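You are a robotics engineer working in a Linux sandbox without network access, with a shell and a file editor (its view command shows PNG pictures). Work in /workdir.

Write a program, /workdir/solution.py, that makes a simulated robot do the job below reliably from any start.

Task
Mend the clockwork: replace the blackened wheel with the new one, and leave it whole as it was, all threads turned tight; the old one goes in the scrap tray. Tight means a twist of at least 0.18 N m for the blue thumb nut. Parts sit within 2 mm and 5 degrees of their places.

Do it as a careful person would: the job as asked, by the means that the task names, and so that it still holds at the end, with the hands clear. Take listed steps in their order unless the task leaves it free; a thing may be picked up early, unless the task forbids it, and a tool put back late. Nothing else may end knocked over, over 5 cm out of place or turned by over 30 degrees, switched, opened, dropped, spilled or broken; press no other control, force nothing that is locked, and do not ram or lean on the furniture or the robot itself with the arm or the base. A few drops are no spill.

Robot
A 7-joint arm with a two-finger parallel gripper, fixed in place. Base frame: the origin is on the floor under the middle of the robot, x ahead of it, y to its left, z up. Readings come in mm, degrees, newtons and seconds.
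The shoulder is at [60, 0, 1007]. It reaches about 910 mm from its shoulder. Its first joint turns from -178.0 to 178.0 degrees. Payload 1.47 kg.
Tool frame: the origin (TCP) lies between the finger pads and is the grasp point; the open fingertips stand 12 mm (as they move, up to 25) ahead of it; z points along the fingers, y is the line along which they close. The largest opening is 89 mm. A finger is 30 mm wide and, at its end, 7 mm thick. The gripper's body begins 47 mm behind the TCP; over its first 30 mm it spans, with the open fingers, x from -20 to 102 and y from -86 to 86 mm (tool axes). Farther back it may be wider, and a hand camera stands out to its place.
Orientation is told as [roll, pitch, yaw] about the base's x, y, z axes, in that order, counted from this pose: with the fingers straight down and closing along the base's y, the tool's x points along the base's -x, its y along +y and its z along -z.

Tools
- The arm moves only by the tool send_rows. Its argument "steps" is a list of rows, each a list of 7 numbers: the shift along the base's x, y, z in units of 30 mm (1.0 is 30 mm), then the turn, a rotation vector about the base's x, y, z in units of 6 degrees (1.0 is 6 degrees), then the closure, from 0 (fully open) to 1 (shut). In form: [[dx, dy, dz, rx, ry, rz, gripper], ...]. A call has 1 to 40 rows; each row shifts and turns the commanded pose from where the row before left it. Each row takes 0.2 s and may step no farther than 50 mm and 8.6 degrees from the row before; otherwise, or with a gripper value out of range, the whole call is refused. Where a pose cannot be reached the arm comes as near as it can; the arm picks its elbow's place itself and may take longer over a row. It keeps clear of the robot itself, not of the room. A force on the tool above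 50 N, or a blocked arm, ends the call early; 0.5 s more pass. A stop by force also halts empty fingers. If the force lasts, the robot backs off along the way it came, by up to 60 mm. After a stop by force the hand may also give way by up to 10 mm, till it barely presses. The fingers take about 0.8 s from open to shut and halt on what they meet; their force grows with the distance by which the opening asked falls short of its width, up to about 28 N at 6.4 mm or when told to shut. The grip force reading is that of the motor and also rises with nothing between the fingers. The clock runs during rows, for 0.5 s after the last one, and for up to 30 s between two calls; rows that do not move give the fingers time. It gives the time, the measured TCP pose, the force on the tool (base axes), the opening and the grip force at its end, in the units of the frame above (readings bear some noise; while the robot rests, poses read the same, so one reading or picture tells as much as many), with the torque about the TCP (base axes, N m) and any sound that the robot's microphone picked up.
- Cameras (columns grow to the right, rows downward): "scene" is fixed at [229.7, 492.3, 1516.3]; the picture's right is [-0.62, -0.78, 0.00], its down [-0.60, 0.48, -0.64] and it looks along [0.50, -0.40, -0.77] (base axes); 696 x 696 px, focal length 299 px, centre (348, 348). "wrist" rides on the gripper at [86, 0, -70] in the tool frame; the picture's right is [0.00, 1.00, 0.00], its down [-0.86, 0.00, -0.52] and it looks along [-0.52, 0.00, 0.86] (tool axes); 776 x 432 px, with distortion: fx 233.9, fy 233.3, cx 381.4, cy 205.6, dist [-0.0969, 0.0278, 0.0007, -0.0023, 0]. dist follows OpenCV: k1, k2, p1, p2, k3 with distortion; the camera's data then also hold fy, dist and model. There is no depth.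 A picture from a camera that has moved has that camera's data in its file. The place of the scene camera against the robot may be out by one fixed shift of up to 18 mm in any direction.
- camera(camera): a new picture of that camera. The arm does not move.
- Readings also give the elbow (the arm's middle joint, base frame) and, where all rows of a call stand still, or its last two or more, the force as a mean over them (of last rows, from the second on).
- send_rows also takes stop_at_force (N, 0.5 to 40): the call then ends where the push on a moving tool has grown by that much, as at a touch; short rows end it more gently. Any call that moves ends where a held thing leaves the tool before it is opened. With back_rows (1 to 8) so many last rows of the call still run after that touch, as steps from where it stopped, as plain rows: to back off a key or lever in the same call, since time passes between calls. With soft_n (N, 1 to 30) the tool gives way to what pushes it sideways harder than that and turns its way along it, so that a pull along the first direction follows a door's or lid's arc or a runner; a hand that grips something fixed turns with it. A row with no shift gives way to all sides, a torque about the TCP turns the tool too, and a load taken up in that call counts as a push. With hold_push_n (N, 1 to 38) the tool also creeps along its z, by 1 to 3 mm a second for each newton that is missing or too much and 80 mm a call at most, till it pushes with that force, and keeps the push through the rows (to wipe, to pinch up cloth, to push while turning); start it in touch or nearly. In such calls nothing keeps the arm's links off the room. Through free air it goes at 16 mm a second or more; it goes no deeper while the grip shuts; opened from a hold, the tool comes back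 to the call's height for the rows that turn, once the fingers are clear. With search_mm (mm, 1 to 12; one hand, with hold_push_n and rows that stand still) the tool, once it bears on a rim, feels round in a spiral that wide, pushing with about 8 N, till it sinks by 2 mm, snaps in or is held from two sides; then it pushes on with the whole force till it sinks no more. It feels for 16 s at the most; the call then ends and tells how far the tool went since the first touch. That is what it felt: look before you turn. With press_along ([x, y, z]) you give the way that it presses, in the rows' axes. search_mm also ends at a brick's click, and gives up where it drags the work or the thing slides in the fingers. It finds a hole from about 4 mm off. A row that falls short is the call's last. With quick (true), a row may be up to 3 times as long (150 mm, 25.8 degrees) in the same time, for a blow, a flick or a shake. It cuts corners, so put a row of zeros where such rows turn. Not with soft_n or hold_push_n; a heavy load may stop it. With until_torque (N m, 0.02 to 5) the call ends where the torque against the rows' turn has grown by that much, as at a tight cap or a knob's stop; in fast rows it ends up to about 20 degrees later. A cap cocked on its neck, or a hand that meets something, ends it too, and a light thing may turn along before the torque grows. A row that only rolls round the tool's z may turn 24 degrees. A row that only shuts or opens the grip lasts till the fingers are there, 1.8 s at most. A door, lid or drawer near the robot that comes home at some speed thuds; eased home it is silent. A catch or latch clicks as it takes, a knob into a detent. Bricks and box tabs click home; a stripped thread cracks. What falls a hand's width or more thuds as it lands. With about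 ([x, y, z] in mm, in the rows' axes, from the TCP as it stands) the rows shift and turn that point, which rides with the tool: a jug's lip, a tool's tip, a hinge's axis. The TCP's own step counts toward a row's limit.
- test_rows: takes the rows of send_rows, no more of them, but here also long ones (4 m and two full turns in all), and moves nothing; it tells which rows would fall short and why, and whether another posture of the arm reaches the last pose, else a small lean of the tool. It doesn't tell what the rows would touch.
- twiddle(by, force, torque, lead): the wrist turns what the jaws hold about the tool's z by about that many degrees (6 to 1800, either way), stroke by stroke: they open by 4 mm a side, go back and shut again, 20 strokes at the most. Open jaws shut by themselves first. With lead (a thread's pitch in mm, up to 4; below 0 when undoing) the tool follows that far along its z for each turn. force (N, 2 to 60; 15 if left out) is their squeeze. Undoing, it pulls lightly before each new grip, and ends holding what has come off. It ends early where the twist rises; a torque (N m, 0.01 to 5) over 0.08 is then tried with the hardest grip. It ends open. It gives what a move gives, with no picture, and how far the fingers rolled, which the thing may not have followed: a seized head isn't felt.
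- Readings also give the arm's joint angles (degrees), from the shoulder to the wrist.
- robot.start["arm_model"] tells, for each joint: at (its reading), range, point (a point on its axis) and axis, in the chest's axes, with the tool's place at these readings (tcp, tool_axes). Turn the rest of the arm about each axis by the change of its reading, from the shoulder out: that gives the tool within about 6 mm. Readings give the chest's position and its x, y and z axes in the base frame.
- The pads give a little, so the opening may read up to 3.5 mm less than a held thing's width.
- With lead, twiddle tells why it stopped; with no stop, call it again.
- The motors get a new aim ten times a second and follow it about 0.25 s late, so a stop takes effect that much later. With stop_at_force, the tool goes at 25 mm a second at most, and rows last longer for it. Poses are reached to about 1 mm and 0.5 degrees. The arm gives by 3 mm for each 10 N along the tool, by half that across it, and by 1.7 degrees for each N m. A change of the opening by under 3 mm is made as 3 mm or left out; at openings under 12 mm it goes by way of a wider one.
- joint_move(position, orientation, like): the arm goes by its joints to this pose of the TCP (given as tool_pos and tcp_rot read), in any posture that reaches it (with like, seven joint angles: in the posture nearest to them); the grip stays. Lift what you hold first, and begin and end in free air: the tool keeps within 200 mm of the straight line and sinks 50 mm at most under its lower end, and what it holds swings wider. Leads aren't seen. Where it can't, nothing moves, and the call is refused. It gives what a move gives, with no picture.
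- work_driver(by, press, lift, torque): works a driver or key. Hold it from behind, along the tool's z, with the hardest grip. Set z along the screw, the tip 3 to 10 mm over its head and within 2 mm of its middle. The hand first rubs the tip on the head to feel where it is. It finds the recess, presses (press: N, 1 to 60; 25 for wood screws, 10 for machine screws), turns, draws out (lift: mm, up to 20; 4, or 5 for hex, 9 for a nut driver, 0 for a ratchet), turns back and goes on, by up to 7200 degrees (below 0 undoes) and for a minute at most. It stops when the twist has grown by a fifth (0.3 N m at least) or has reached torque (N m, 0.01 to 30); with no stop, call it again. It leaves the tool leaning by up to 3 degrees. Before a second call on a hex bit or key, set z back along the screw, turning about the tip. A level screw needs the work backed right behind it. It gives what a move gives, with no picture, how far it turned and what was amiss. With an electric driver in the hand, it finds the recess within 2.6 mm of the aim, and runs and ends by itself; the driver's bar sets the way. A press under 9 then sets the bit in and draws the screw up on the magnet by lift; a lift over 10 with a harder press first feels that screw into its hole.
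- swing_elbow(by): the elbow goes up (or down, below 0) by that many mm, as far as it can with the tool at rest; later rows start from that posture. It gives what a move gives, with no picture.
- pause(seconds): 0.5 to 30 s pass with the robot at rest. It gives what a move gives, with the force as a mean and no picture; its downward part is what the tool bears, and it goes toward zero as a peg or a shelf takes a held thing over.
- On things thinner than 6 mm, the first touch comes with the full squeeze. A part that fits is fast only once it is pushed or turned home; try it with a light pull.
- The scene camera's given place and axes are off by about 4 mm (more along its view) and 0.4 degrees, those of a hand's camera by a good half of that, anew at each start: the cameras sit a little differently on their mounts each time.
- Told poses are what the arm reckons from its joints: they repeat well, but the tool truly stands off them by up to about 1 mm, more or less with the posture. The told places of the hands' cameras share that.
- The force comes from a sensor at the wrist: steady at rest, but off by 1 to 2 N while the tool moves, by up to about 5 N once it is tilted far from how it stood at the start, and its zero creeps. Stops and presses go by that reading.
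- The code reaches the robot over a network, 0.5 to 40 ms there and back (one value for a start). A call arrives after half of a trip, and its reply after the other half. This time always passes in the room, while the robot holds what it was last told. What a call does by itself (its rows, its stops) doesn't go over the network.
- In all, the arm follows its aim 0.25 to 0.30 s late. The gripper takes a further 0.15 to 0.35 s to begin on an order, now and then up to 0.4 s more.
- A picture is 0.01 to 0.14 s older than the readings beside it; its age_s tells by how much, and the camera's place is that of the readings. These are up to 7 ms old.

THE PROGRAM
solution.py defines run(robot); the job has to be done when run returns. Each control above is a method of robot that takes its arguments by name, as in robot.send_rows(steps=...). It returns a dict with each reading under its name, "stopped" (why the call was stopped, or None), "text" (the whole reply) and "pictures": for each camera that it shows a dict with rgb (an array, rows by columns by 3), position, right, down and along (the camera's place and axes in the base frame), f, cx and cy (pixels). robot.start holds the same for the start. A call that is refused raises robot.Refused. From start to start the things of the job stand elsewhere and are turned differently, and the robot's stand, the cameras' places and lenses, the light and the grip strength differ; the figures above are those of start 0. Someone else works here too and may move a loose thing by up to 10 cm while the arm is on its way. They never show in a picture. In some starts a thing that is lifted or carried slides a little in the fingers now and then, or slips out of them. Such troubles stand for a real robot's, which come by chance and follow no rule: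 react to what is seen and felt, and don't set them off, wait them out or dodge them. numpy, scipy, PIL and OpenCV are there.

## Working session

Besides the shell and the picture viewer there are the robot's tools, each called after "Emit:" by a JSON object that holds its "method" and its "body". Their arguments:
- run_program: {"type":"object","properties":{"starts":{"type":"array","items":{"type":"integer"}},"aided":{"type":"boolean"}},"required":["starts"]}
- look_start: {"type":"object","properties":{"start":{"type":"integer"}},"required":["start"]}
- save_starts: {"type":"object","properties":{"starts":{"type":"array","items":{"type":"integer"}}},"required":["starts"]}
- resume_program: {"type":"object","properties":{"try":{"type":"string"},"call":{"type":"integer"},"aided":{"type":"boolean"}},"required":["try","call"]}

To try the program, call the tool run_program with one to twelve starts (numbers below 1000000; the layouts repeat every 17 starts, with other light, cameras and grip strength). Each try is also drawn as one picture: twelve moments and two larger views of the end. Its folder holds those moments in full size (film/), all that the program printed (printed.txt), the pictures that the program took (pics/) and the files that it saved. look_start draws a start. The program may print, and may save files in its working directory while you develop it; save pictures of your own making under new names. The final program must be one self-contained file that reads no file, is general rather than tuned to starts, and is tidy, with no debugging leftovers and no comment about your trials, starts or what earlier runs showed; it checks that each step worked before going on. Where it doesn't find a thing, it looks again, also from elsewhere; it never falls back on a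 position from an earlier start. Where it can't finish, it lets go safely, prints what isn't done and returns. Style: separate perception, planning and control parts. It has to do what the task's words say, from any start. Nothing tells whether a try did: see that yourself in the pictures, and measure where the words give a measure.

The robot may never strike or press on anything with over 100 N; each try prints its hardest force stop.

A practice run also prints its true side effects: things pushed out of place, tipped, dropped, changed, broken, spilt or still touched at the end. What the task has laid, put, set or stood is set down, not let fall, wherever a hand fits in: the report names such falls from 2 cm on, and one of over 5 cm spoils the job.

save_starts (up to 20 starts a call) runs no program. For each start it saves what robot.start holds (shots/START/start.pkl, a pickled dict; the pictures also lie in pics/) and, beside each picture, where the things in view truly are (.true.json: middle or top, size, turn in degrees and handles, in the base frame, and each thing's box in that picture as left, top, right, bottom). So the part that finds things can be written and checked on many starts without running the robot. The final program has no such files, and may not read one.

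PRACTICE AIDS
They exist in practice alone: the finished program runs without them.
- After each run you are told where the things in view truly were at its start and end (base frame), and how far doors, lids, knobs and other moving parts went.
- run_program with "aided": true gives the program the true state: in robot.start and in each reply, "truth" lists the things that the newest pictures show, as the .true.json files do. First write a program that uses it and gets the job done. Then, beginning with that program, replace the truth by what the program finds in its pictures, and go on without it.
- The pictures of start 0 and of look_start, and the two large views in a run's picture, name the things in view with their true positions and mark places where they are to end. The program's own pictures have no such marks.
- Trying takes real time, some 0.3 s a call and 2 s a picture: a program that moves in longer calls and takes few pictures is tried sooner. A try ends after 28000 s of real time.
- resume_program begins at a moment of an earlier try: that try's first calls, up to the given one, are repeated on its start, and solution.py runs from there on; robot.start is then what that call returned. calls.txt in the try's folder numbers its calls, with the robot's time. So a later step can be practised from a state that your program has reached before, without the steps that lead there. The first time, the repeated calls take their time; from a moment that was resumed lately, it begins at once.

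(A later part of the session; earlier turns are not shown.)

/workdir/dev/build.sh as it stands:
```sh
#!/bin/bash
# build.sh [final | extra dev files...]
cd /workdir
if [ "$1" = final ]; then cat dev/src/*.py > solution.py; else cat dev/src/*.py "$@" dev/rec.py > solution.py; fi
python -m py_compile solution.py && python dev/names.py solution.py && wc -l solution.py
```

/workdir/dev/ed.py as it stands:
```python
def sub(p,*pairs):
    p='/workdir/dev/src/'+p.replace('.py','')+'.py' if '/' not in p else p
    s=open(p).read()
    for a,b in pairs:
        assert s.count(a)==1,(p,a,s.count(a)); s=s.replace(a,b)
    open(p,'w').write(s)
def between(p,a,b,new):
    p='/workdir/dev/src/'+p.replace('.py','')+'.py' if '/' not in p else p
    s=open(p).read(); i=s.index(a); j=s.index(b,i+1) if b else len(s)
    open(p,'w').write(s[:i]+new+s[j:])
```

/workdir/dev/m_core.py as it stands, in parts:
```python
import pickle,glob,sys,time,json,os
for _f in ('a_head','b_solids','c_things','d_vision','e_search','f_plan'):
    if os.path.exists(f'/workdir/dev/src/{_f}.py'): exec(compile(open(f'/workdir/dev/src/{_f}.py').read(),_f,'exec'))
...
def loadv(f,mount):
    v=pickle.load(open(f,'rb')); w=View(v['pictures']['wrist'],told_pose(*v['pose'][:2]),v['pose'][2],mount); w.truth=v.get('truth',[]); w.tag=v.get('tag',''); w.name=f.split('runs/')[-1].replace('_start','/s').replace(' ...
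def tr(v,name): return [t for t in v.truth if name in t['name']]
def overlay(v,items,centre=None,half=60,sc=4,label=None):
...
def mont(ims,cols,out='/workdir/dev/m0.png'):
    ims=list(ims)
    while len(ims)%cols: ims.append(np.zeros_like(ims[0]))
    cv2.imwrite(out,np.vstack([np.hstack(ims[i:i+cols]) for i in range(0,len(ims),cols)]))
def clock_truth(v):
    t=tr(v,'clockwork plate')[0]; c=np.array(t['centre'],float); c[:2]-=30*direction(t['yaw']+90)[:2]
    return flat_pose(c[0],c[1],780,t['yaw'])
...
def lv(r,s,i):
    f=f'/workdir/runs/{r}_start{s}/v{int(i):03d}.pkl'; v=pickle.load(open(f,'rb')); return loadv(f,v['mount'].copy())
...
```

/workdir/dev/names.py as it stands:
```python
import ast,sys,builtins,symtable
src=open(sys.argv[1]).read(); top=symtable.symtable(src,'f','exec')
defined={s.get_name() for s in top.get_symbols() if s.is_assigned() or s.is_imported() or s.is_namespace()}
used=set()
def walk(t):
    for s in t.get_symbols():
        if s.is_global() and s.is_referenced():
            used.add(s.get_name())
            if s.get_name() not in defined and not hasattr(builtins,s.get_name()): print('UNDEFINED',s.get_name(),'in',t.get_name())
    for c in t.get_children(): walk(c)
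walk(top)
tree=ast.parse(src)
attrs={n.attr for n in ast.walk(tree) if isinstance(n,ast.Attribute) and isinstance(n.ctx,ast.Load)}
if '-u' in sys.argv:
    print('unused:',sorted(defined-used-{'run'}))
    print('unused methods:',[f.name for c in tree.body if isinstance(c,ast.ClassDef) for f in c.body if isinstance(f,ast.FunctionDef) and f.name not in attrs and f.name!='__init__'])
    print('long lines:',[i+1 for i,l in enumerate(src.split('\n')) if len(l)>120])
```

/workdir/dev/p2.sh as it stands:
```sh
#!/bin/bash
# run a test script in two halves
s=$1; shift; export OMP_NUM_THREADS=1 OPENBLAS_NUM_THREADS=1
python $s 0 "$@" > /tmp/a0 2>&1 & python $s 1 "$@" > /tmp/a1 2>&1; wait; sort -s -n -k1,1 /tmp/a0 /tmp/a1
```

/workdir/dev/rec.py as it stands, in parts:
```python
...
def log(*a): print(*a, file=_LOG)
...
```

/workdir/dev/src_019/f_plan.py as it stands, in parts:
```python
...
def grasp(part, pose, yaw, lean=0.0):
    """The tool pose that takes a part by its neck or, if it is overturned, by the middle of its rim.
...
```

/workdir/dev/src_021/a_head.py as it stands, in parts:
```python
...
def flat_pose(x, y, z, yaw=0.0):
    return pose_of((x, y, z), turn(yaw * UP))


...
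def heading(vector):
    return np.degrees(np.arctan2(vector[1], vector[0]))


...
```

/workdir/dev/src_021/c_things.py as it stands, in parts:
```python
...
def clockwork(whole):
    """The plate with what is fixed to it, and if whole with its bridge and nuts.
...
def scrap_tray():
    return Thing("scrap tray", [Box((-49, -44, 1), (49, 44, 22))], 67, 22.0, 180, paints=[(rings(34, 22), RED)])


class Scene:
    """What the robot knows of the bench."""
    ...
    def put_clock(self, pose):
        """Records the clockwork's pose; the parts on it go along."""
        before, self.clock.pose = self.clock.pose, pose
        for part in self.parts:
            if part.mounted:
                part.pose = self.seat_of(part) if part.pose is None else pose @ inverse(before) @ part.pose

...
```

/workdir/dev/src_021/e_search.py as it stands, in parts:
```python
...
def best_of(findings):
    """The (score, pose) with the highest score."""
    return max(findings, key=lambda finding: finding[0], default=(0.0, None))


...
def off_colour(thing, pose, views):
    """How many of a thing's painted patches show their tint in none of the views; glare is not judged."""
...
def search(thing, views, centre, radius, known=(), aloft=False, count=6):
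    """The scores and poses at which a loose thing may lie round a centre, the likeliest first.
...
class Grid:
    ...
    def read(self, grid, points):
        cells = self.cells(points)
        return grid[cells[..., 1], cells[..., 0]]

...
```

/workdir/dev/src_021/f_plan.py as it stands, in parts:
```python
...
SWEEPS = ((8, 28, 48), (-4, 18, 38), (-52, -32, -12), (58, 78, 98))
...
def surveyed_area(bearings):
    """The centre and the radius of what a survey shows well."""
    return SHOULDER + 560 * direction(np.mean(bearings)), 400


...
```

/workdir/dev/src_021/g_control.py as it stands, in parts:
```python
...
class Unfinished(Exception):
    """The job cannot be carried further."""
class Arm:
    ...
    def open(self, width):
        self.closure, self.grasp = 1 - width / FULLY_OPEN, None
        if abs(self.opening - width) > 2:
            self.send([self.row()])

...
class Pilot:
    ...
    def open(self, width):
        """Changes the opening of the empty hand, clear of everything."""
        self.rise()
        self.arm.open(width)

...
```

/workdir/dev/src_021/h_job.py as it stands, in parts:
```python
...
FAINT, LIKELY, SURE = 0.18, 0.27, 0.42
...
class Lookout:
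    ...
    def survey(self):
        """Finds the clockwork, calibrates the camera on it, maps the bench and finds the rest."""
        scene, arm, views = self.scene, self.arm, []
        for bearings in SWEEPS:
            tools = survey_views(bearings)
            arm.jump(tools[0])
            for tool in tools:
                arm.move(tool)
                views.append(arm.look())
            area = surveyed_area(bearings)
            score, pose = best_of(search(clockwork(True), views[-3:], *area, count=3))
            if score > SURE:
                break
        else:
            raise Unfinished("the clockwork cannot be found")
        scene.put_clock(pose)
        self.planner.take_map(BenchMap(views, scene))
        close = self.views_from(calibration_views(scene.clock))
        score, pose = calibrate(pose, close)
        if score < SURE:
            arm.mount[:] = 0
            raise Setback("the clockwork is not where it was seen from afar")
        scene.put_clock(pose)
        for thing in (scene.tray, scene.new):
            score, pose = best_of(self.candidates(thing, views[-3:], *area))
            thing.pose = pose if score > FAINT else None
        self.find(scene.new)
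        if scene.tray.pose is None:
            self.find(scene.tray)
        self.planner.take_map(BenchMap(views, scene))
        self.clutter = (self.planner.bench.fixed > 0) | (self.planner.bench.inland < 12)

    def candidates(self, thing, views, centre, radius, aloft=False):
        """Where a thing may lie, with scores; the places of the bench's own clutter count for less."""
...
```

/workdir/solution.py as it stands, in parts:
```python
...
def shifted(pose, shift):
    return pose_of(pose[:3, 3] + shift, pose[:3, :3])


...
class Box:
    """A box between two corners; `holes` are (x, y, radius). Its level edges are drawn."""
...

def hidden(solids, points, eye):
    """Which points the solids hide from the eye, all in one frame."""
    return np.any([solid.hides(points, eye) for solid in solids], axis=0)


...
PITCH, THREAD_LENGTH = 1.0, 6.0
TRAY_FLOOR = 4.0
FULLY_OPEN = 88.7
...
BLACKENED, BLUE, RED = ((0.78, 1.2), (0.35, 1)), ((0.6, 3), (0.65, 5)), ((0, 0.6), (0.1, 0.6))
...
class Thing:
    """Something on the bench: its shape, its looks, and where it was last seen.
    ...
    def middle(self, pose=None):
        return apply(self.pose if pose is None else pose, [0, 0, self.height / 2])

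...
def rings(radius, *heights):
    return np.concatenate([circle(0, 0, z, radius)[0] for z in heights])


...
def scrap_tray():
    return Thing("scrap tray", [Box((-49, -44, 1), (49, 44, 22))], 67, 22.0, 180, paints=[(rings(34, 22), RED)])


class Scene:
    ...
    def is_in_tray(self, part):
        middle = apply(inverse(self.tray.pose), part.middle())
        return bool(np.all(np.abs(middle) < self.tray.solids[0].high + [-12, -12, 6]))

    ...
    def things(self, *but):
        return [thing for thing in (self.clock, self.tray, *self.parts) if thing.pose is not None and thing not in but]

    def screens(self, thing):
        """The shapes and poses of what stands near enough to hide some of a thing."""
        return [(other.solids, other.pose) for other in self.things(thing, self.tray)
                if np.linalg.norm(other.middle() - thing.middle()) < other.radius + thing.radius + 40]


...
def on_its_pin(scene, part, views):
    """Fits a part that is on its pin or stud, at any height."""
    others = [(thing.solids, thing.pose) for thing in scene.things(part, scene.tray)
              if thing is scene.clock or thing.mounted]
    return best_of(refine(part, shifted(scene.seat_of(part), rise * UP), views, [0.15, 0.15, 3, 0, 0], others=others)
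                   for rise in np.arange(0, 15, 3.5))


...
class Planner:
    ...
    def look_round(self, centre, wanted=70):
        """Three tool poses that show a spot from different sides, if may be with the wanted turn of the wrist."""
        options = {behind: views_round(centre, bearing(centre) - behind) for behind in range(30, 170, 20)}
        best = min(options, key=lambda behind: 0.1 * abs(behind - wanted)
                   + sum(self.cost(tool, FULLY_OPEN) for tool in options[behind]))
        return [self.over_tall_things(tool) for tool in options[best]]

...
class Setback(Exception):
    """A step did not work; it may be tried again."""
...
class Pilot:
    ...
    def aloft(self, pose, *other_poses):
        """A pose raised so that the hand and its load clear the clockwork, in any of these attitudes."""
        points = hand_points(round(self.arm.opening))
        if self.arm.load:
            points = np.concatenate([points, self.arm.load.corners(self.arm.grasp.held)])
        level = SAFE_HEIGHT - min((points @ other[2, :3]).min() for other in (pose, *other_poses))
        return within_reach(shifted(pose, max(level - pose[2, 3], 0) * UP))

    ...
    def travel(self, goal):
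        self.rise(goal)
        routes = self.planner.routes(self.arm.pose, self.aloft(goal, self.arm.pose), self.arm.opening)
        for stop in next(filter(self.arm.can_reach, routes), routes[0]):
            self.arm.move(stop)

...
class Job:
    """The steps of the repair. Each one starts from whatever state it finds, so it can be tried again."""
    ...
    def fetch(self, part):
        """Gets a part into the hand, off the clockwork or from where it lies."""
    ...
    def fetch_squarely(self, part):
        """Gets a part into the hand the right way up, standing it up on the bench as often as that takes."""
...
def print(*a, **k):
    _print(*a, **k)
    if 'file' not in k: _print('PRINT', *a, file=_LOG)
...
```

```bash
cd /workdir
grep -h "SNAP.*visit\|SNAP.*make_sure_of\|confirm \['scrap" runs/021_start306/log.txt | cut -c1-150; cat dev/t37.py
cat > dev/t43.py <<'EOF'
exec(open('/workdir/dev/m_core.py').read())
import re
ims=[]
for s in (306,307,309,310):
    L=open(f'/workdir/runs/021_start{s}/log.txt').read().split('\n')
    for i,l in enumerate(L):
        if "confirm ['scrap" in l:
            n=int(re.search(r'SNAP (\d+)',L[i-1]).group(1)); m=re.search(r'\[ *([\d.]+) +([\d.]+) +([\d.]+) *\] y(-?[\d.]+)',l); x,y,z,yaw=map(float,m.groups())
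            v=lv('021',s,n); T=scrap_tray(); ims.append(overlay(v,[(T.solids,flat_pose(x,y,z,yaw))],(x,y,790),half=95,sc=2))
mont(ims[:9],3)
EOF
python dev/t43.py
```

```text
#110 SNAP 11 look<check<make_sure_of
#196 SNAP 14 look<check<make_sure_of
#219 SNAP 17 look<check<make_sure_of
#239 SNAP 20 look<check<make_sure_of
#260 SNAP 23 look<check<make_sure_of
#274 SNAP 25 look<check<make_sure_of
    confirm ['scrap tray'] (0.74, [373.6 410.7 780. ] y134.8 t0.0)  0.1s
#284 SNAP 27 look<check<make_sure_of
#285 SNAP 28 look<check<make_sure_of
    confirm ['scrap tray'] (0.69, [374.3 411.5 780. ] y135.2 t0.0)  0.1s
#598 SNAP 49 look<check<make_sure_of
    confirm ['scrap tray'] (0.74, [373.  411.1 780. ] y134.9 t0.0)  0.1s
#599 SNAP 50 look<check<make_sure_of
# survey-range search with the new scan
exec(open('/workdir/dev/m_case.py').read())
runs=[('011',s) for s in range(17) if os.path.exists(f'/workdir/runs/011_start{s}/v002.pkl')]+[('018',s) for s in (137,138,142,147,149,151,141,145,139,152,148,144)]+[('019',s) for s in range(200,212)]
for k,(r,s) in list(enumerate(runs))[int(sys.argv[1])::2]:
    V=[loadv(f'/workdir/runs/{r}_start{s}/v{i:03d}.pkl',np.zeros(6)) for i in range(3)]; area=surveyed_area(SWEEPS[0]); t0=time.time()
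    R=search(clockwork(True),V,*area,count=3); v=[v for v in V if tr(v,'clockwork plate')][0]; T=clock_truth(v)
    E=[np.linalg.norm((p-T)[:2,3])+abs(wrapped(heading(p[:,0])-heading(T[:,0]))) for _,p in R]
    o='%2d %s/%-3d clock %.2f e%.0f false %.2f %.0fs'%(k,r,s,R[0][0],E[0],max([x[0] for x,e in zip(R,E) if e>20],default=0),time.time()-t0)
    S=Scene(); S.put_clock(R[0][1])
    if r!='011':
        m=lv(r,s,7).mount
        for v in V: v.mount=m
        S.put_clock(shifted(T,[-.8,-.3,0]))
    for th,key in ((S.tray,'scrap tray'),(S.new,'new wheel')):
        t0=time.time(); R=search(th,V,*area,S.things(th)); t=[t for v in V for t in tr(v,key) if 'centre' in t][0]
        E=[np.linalg.norm((th.middle(p)-t['centre'])[:2]) for _,p in R]; th.pose=R[0][1]
        o+=' | %s %.2f e%.0f t%.0f/%d false %.2f %.0fs'%(key[:3],R[0][0],E[0],tilt_of(R[0][1]),t['tilt'],max([x[0] for x,e in zip(R,E) if e>20],default=0),time.time()-t0)
    print(o,flush=True)
```

View /workdir/dev/m0.png

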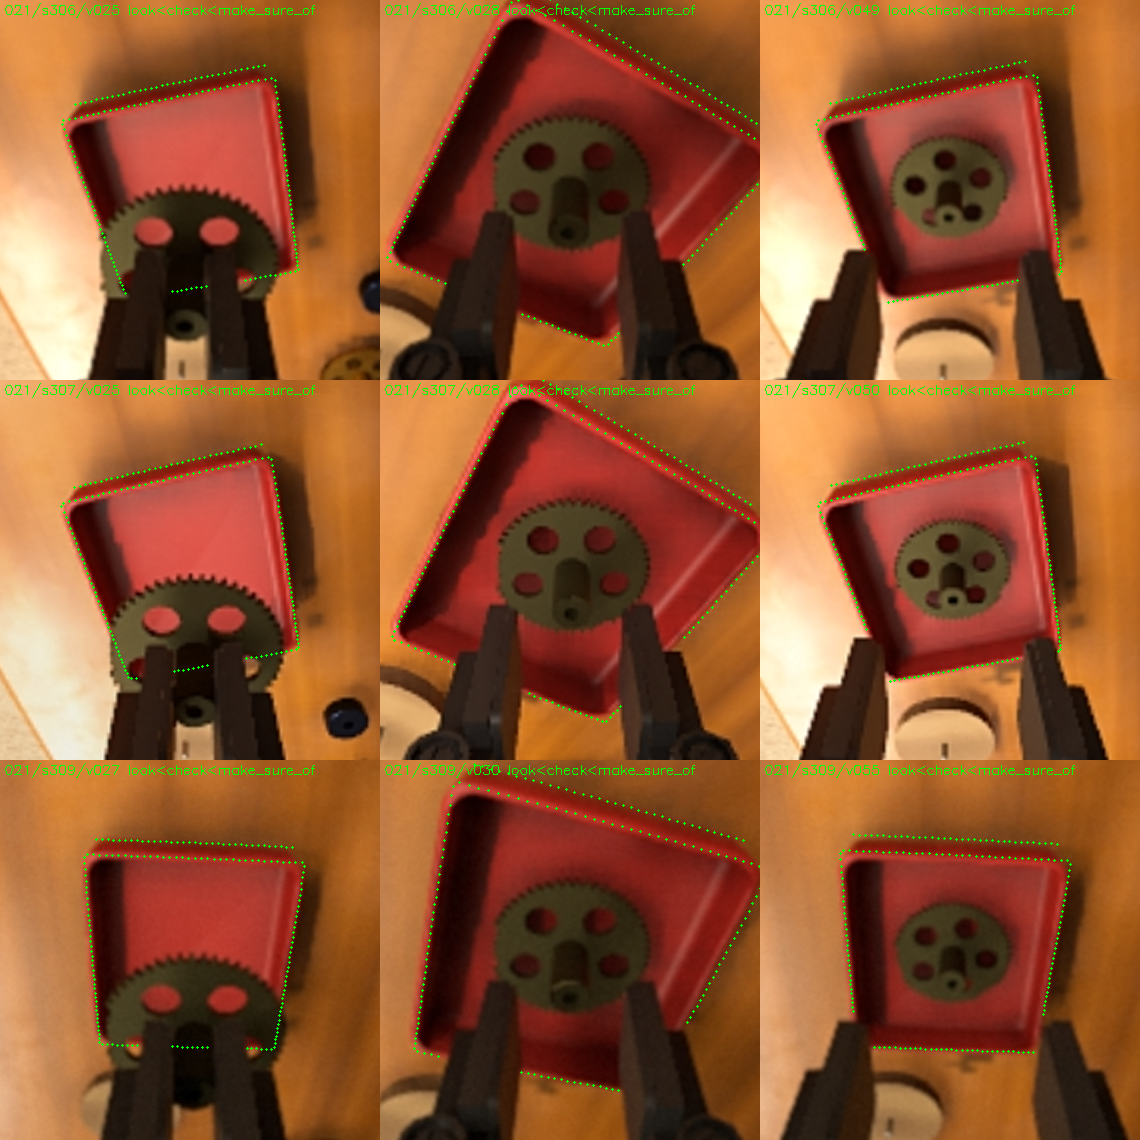

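```bash
cd /workdir; cat > /tmp/e1.py <<'EOF'
exec(open('/workdir/dev/ed.py').read())
sub('b_solids',('''def hidden(solids, points, eye):''','''class Floor(Box):
    """The floor of an open box; it is drawn with the outer edges of walls that rise to the height `rim`."""

    def __init__(self, low, high, rim):
        super().__init__(low, high)
        self.edges = Box(low, (*high[:2], rim)).edges


def hidden(solids, points, eye):'''))
sub('c_things',('TRAY_FLOOR = 4.0','TRAY_FLOOR, TRAY_RIM = 4.0, 22.0'),
('''    return Thing("scrap tray", [Box((-49, -44, 1), (49, 44, 22))], 67, 22.0, 180, paints=[(rings(34, 22), RED)])
''','''    solids = [Floor((-49, -44, 1), (49, 44, TRAY_FLOOR), TRAY_RIM)]
    solids += [Box((x, -44, 1), (x + 3, 44, TRAY_RIM), drawn=False) for x in (-49, 46)]
    solids += [Box((-49, y, 1), (49, y + 3, TRAY_RIM), drawn=False) for y in (-44, 41)]
    return Thing("scrap tray", solids, 67, TRAY_RIM, 180, paints=[(rings(34, TRAY_RIM), RED)])
'''),
('''        return bool(np.all(np.abs(middle) < self.tray.solids[0].high + [-12, -12, 6]))''','''        return bool(np.all(np.abs(middle) < self.tray.solids[0].high + [-12, -12, 24]))'''),
('self.things(thing, self.tray)','self.things(thing)'))
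sub('e_search',('''scene.things(part, scene.tray)
              if thing is scene.clock or thing.mounted]''','''scene.things(part) if thing is scene.clock or thing.mounted]'''))
EOF
python /tmp/e1.py
cat > dev/x_tray.py <<'EOF'


# ---- DEV: let parts fall into the scrap tray on purpose; ends after the scrap step ----
_D = dict(done=set())
_steps0 = Job.steps
def _steps(self):
    k = int(self.arm.robot.start['pictures']['wrist']['rgb'].astype(np.int64).sum()) % 100000
    _D['rng'] = np.random.default_rng(k); S = self.scene
    _D['drop'] = {S.nuts[0], S.old, [S.copper, S.silver, S.bridge][k % 3]}; _D['leave'] = bool(k // 3 % 2)
    print('DEV leave', _D['leave'])
    for st in _steps0(self):
        yield st
        if st[2] is S.old: return
Job.steps = _steps
def _drop(self, part):
    if part in _D['drop'] and part not in _D['done']:
        self.fetch(part); _D['done'].add(part); arm = self.arm
        tool = self.planner.look_round(self.scene.tray.middle())[1]
        self.pilot.travel(tool); off = self.scene.tray.middle() - part.middle() + _D['rng'].uniform(-22, 22, 3)
        self.pilot.travel(self.pilot.aloft(shifted(tool, [off[0], off[1], -60])))
        arm.open(arm.grasp.width + 14)
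        raise Setback(f"the {part.name} slipped out of the fingers (DEV)")
_park0, _scrap0 = Job.park, Job.scrap
def park(self, part):
    _drop(self, part); return _park0(self, part)
def scrap(self, part):
    _drop(self, part)
    if not _D['leave'] and self.arm.load is not part: self.fetch_squarely(part)
    return _scrap0(self, part)
Job.park, Job.scrap = park, scrap
EOF
dev/build.sh final; python dev/names.py solution.py -u; python dev/mock.py 3 1 0.002 | tail -3; sed -i 's/\[:\]$//' dev/t37.py; time dev/p2.sh dev/t37.py | cut -c1-150 | tail -20
```

```text
1990 solution.py
unused: []
unused methods: []
long lines: []
The second thumb nut took a twist of 0.45 N m.
The clockwork is mended, and the blackened wheel lies in the scrap tray.
END t 706 [] True [-29, -29] [ 0. -0.]
Still running in the background as job /tmp/bash_jobs.1000/2977540c8b00 (pid 10685).
```

```bash
cd /workdir; J=/tmp/bash_jobs.1000/2977540c8b00; for i in $(seq 50); do [ -f $J/rc ] && break; sleep 10; done; cat $J/rc; sort -s -n -k1,1 /tmp/a0 /tmp/a1 | cut -c1-140
```

```text
0
 0 011/1   clock 0.54 e2 false 0.20 23s | scr 0.71 e3 t0/0 false 0.34 5s | new 0.40 e2 t0/0 false 0.13 29s
 1 011/2   clock 0.71 e3 false 0.28 22s | scr 0.71 e2 t0/0 false 0.43 4s | new 0.46 e1 t8/0 false 0.24 27s
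 2 011/3   clock 0.68 e1 false 0.25 20s | scr 0.65 e1 t0/0 false 0.53 4s | new 0.53 e1 t0/0 false 0.24 27s
 3 011/5   clock 0.63 e3 false 0.19 20s | scr 0.74 e3 t0/0 false 0.35 4s | new 0.49 e4 t0/0 false 0.18 26s
 4 011/9   clock 0.56 e8 false 0.24 20s | scr 0.67 e3 t0/0 false 0.32 4s | new 0.39 e4 t16/12 false 0.20 32s
 5 011/12  clock 0.74 e6 false 0.25 18s | scr 0.79 e4 t0/0 false 0.33 3s | new 0.57 e3 t0/0 false 0.18 33s
 6 011/13  clock 0.73 e3 false 0.24 23s | scr 0.72 e2 t0/0 false 0.35 4s | new 0.57 e2 t0/0 false 0.23 31s
 7 011/15  clock 0.70 e3 false 0.27 25s | scr 0.66 e3 t0/0 false 0.44 5s | new 0.40 e2 t16/0 false 0.23 32s
 8 011/16  clock 0.72 e5 false 0.21 24s | scr 0.71 e8 t0/0 false 0.44 5s | new 0.59 e6 t0/0 false 0.21 37s
 9 018/137 clock 0.73 e4 false 0.24 25s | scr 0.78 e2 t0/0 false 0.40 6s | new 0.56 e2 t0/0 false 0.12 36s
10 018/138 clock 0.68 e4 false 0.28 33s | scr 0.71 e3 t0/0 false 0.43 8s | new 0.46 e1 t7/0 false 0.23 63s
11 018/142 clock 0.70 e5 false 0.23 30s | scr 0.76 e2 t0/0 false 0.40 6s | new 0.54 e1 t0/0 false 0.08 60s
12 018/147 clock 0.72 e4 false 0.21 35s | scr 0.73 e1 t0/0 false 0.31 5s | new 0.57 e1 t0/0 false 0.21 46s
13 018/149 clock 0.71 e3 false 0.23 33s | scr 0.70 e3 t0/0 false 0.39 9s | new 0.53 e2 t0/0 false 0.22 48s
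14 018/151 clock 0.68 e5 false 0.22 30s | scr 0.70 e2 t0/0 false 0.39 7s | new 0.53 e1 t0/0 false 0.23 54s
15 018/141 clock 0.71 e1 false 0.21 34s | scr 0.70 e2 t0/0 false 0.39 8s | new 0.52 e1 t0/0 false 0.22 52s
16 018/145 clock 0.62 e4 false 0.19 28s | scr 0.70 e3 t0/0 false 0.32 7s | new 0.47 e2 t16/12 false 0.22 53s
17 018/139 clock 0.67 e4 false 0.24 28s | scr 0.67 e3 t0/0 false 0.55 9s | new 0.55 e2 t0/0 false 0.23 44s
18 018/152 clock 0.69 e2 false 0.20 30s | scr 0.77 e3 t0/0 false 0.39 7s | new 0.60 e1 t0/0 false 0.21 39s
19 018/148 clock 0.73 e4 false 0.25 31s | scr 0.78 e1 t0/0 false 0.36 7s | new 0.56 e2 t0/0 false 0.24 42s
20 018/144 clock 0.75 e7 false 0.25 24s | scr 0.77 e3 t0/0 false 0.36 5s | new 0.54 e2 t0/0 false 0.22 40s
21 019/200 clock 0.68 e2 false 0.23 25s | scr 0.73 e1 t0/0 false 0.34 5s | new 0.58 e1 t0/0 false 0.23 37s
22 019/201 clock 0.73 e3 false 0.20 32s | scr 0.75 e4 t0/0 false 0.40 8s | new 0.61 e2 t0/0 false 0.20 55s
23 019/202 clock 0.65 e5 false 0.21 27s | scr 0.77 e3 t0/0 false 0.33 6s | new 0.55 e3 t0/0 false 0.20 48s
24 019/203 clock 0.65 e6 false 0.22 30s | scr 0.77 e2 t0/0 false 0.36 5s | new 0.61 e2 t0/0 false 0.21 34s
25 019/204 clock 0.68 e2 false 0.22 30s | scr 0.75 e2 t0/0 false 0.37 7s | new 0.51 e3 t0/0 false 0.09 40s
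26 019/205 clock 0.50 e6 false 0.21 18s | scr 0.70 e7 t0/0 false 0.66 5s | new 0.32 e7 t16/0 false 0.11 26s
27 019/206 clock 0.62 e4 false 0.27 22s | scr 0.74 e0 t0/0 false 0.35 4s | new 0.46 e1 t8/0 false 0.21 26s
28 019/207 clock 0.65 e2 false 0.22 20s | scr 0.69 e1 t0/0 false 0.53 4s | new 0.54 e1 t0/0 false 0.23 27s
29 019/208 clock 0.54 e2 false 0.24 19s | scr 0.69 e2 t0/0 false 0.41 4s | new 0.52 e0 t0/0 false 0.25 26s
30 019/209 clock 0.72 e1 false 0.22 20s | scr 0.77 e2 t0/0 false 0.37 4s | new 0.52 e2 t0/0 false 0.24 26s
31 019/210 clock 0.70 e2 false 0.23 20s | scr 0.75 e3 t0/0 false 0.38 4s | new 0.49 e1 t0/0 false 0.19 26s
32 019/211 clock 0.73 e2 false 0.19 18s | scr 0.79 e2 t0/0 false 0.38 4s | new 0.54 e1 t0/0 false 0.24 20s
```

```bash
cd /workdir; cat > dev/t44.py <<'EOF'
exec(open('/workdir/dev/m_case.py').read())
ims=[]
for r,s in (('019',205),('018',139),('019',207),('011',16)):
    V=[loadv(f'/workdir/runs/{r}_start{s}/v{i:03d}.pkl',np.zeros(6)) for i in range(3)]; area=surveyed_area(SWEEPS[0])
    v=[v for v in V if tr(v,'clockwork plate')][0]; T=clock_truth(v); S=Scene(); S.put_clock(shifted(T,[-.8,-.3,0]))
    if r!='011':
        m=lv(r,s,7).mount
        for v in V: v.mount=m
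    th=S.tray; R=search(th,V,*area,S.things(th)); t=[t for v in V for t in tr(v,'scrap tray') if 'centre' in t][0]
    print(s,t['centre'],[(round(a,2),p[:2,3].round(),round(heading(p[:,0])),off_colour(th,p,V)) for a,p in R])
    f=[p for a,p in R if np.linalg.norm((th.middle(p)-t['centre'])[:2])>20][0]
    ims.append(overlay(V[1],[(th.solids,R[0][1]),(th.solids,f)],sc=1))
mont(ims,2)
EOF
python dev/t44.py
```

```text
205 [375.0, 410.0, 791.0] [(np.float64(0.7), array([377., 416.]), 134, 0), (np.float64(0.66), array([388., 426.]), 134, 0), (np.float64(0.43), array([322., 501.]), 137, 0), (np.float64(0.27), array([524., 625.]), 134, 1), (np.float64(0.16), array([270., 291.]), 143, 1), (np.float64(0.16), array([224., 337.]), 125, 1)]
139 [339.0, 304.0, 791.0] [(np.float64(0.67), array([340., 306.]), 135, 0), (np.float64(0.55), array([674., 447.]), 45, 1), (np.float64(0.37), array([466., 496.]), 135, 1), (np.float64(0.35), array([440., 522.]), 135, 1), (np.float64(0.34), array([422., 540.]), 135, 1), (np.float64(0.25), array([491., 521.]), 135, 1)]
207 [339.0, 304.0, 791.0] [(np.float64(0.69), array([339., 305.]), 136, 0), (np.float64(0.56), array([351., 316.]), 134, 0), (np.float64(0.53), array([676., 447.]), 49, 1), (np.float64(0.38), array([466., 495.]), 135, 1), (np.float64(0.35), array([440., 521.]), 135, 1), (np.float64(0.26), array([491., 520.]), 135, 1)]
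16 [445.0, 410.0, 791.0] [(np.float64(0.71), array([452., 414.]), 135, 0), (np.float64(0.58), array([460., 422.]), 136, 0), (np.float64(0.44), array([284., 580.]), 155, 1), (np.float64(0.35), array([275., 561.]), 155, 1), (np.float64(0.16), array([231., 389.]), 39, 1), (np.float64(0.11), array([406., 227.]), 134, 1)]
```

View /workdir/dev/m0.png

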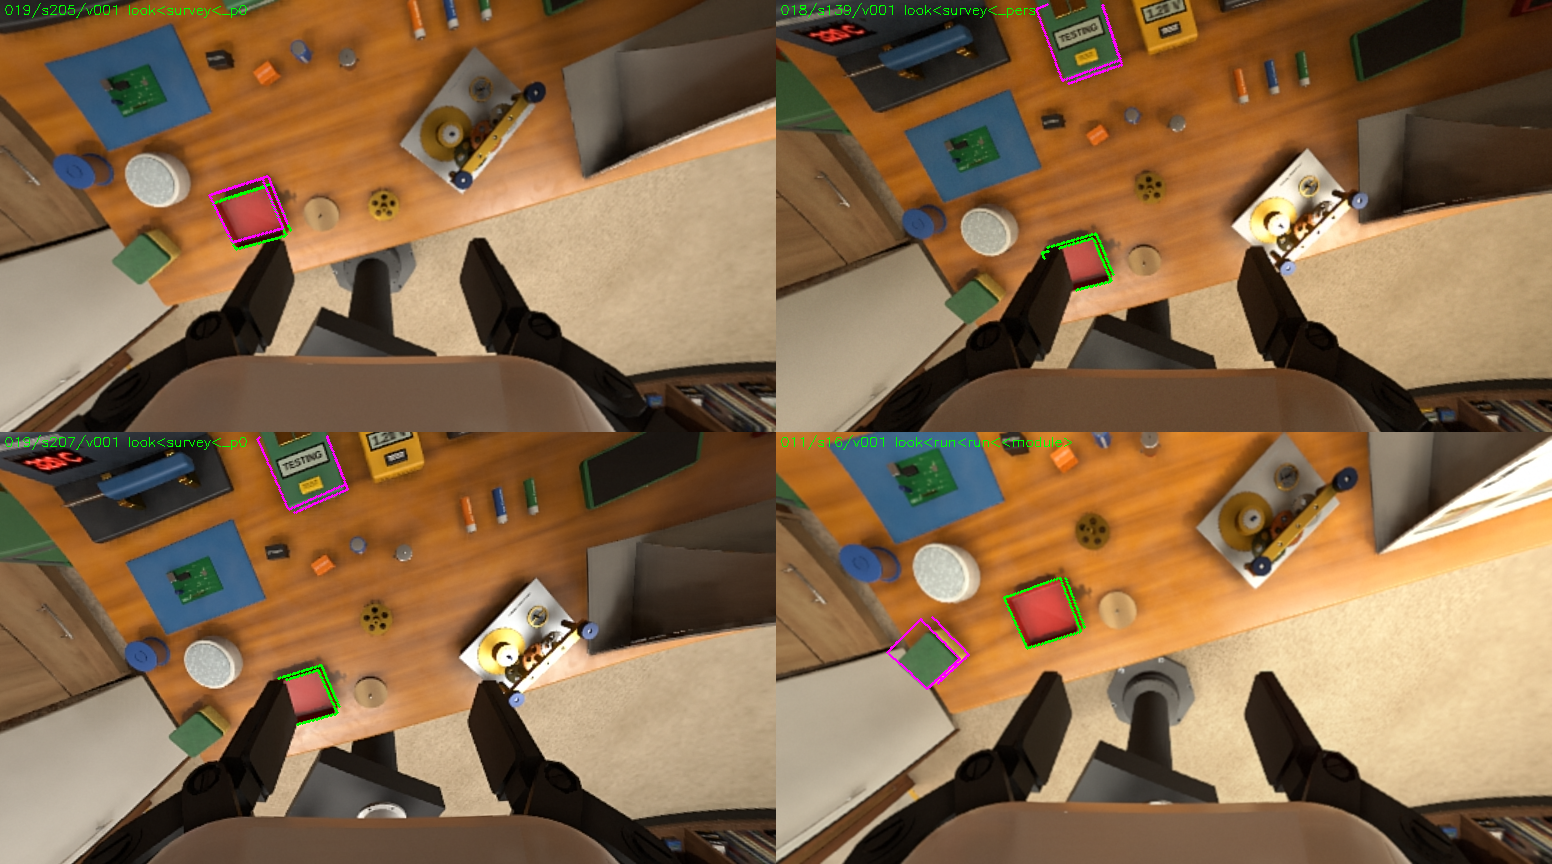

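```bash
cd /workdir; cat > /tmp/e1.py <<'EOF'
exec(open('/workdir/dev/ed.py').read())
sub('c_things',('''    return Thing("scrap tray", solids, 67, TRAY_RIM, 180, paints=[(rings(34, TRAY_RIM), RED)])
''','''    paints = [(rings(radius, TRAY_RIM), RED) for radius in (30, 34, 38)]
    return Thing("scrap tray", solids, 67, TRAY_RIM, 180, paints=paints)
'''))
sub('h_job',('scene, arm, views = self.scene, self.arm, []','scene, arm, views, sweeps = self.scene, self.arm, [], []'),
('''            score, pose = best_of(search(clockwork(True), views[-3:], *area, count=3))
            if score > SURE:
                break
        else:
            raise Unfinished("the clockwork cannot be found")
''','''            sweeps.append((*best_of(search(clockwork(True), views[-3:], *area, count=3)), views[-3:], area))
            if best_of(sweeps)[0] > SURE:
                break
        score, pose, best_views, area = best_of(sweeps)
        if score < LIKELY:
            raise Unfinished("the clockwork cannot be found")
'''),
('self.candidates(thing, views[-3:], *area))\n            thing.pose','self.candidates(thing, best_views, *area))\n            thing.pose'))
sub('e_search',('"""The (score, pose) with the highest score."""','"""Of findings that begin with a score and a pose, the one with the highest score."""'))
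EOF
python /tmp/e1.py; python dev/t44.py | cut -c1-260; dev/build.sh dev/x_tray.py; python dev/mock.py 5 1 0 | tail -8
```

```text
205 [375.0, 410.0, 791.0] [(np.float64(0.7), array([377., 416.]), 134, 0), (np.float64(0.66), array([388., 426.]), 134, 0), (np.float64(0.43), array([322., 501.]), 137, 0), (np.float64(0.13), array([524., 625.]), 134, 3), (np.float64(0.02), array([270., 291.])
139 [339.0, 304.0, 791.0] [(np.float64(0.67), array([340., 306.]), 135, 0), (np.float64(0.41), array([674., 447.]), 45, 3), (np.float64(0.23), array([466., 496.]), 135, 3), (np.float64(0.21), array([440., 522.]), 135, 3), (np.float64(0.2), array([422., 540.]),
207 [339.0, 304.0, 791.0] [(np.float64(0.69), array([339., 305.]), 136, 0), (np.float64(0.56), array([351., 316.]), 134, 0), (np.float64(0.39), array([676., 447.]), 49, 3), (np.float64(0.24), array([466., 495.]), 135, 3), (np.float64(0.21), array([440., 521.])
16 [445.0, 410.0, 791.0] [(np.float64(0.71), array([452., 414.]), 135, 0), (np.float64(0.58), array([460., 422.]), 136, 0), (np.float64(0.3), array([284., 580.]), 155, 3), (np.float64(0.21), array([275., 561.]), 155, 3), (np.float64(0.02), array([231., 389.]),
2106 solution.py
   grip first thumb nut 90 lean 14 w 24.8
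   tumble 20 -> 0 gap 16.7 lean -56
Setback: the silver wheel slipped out of the fingers (DEV).
   grip silver wheel 54 lean -42 w 17.2
   tumble 72 -> 54 gap -0.0 lean 0
Setback: the blackened wheel slipped out of the fingers (DEV).
The clockwork is mended, and the blackened wheel lies in the scrap tray.
END t 477 [('new wh', False), ('copper', False), ('silver', False), ('bridge', False), ('first ', False), ('second', False)] True [2153, 2153] [-32.  -8.]
```

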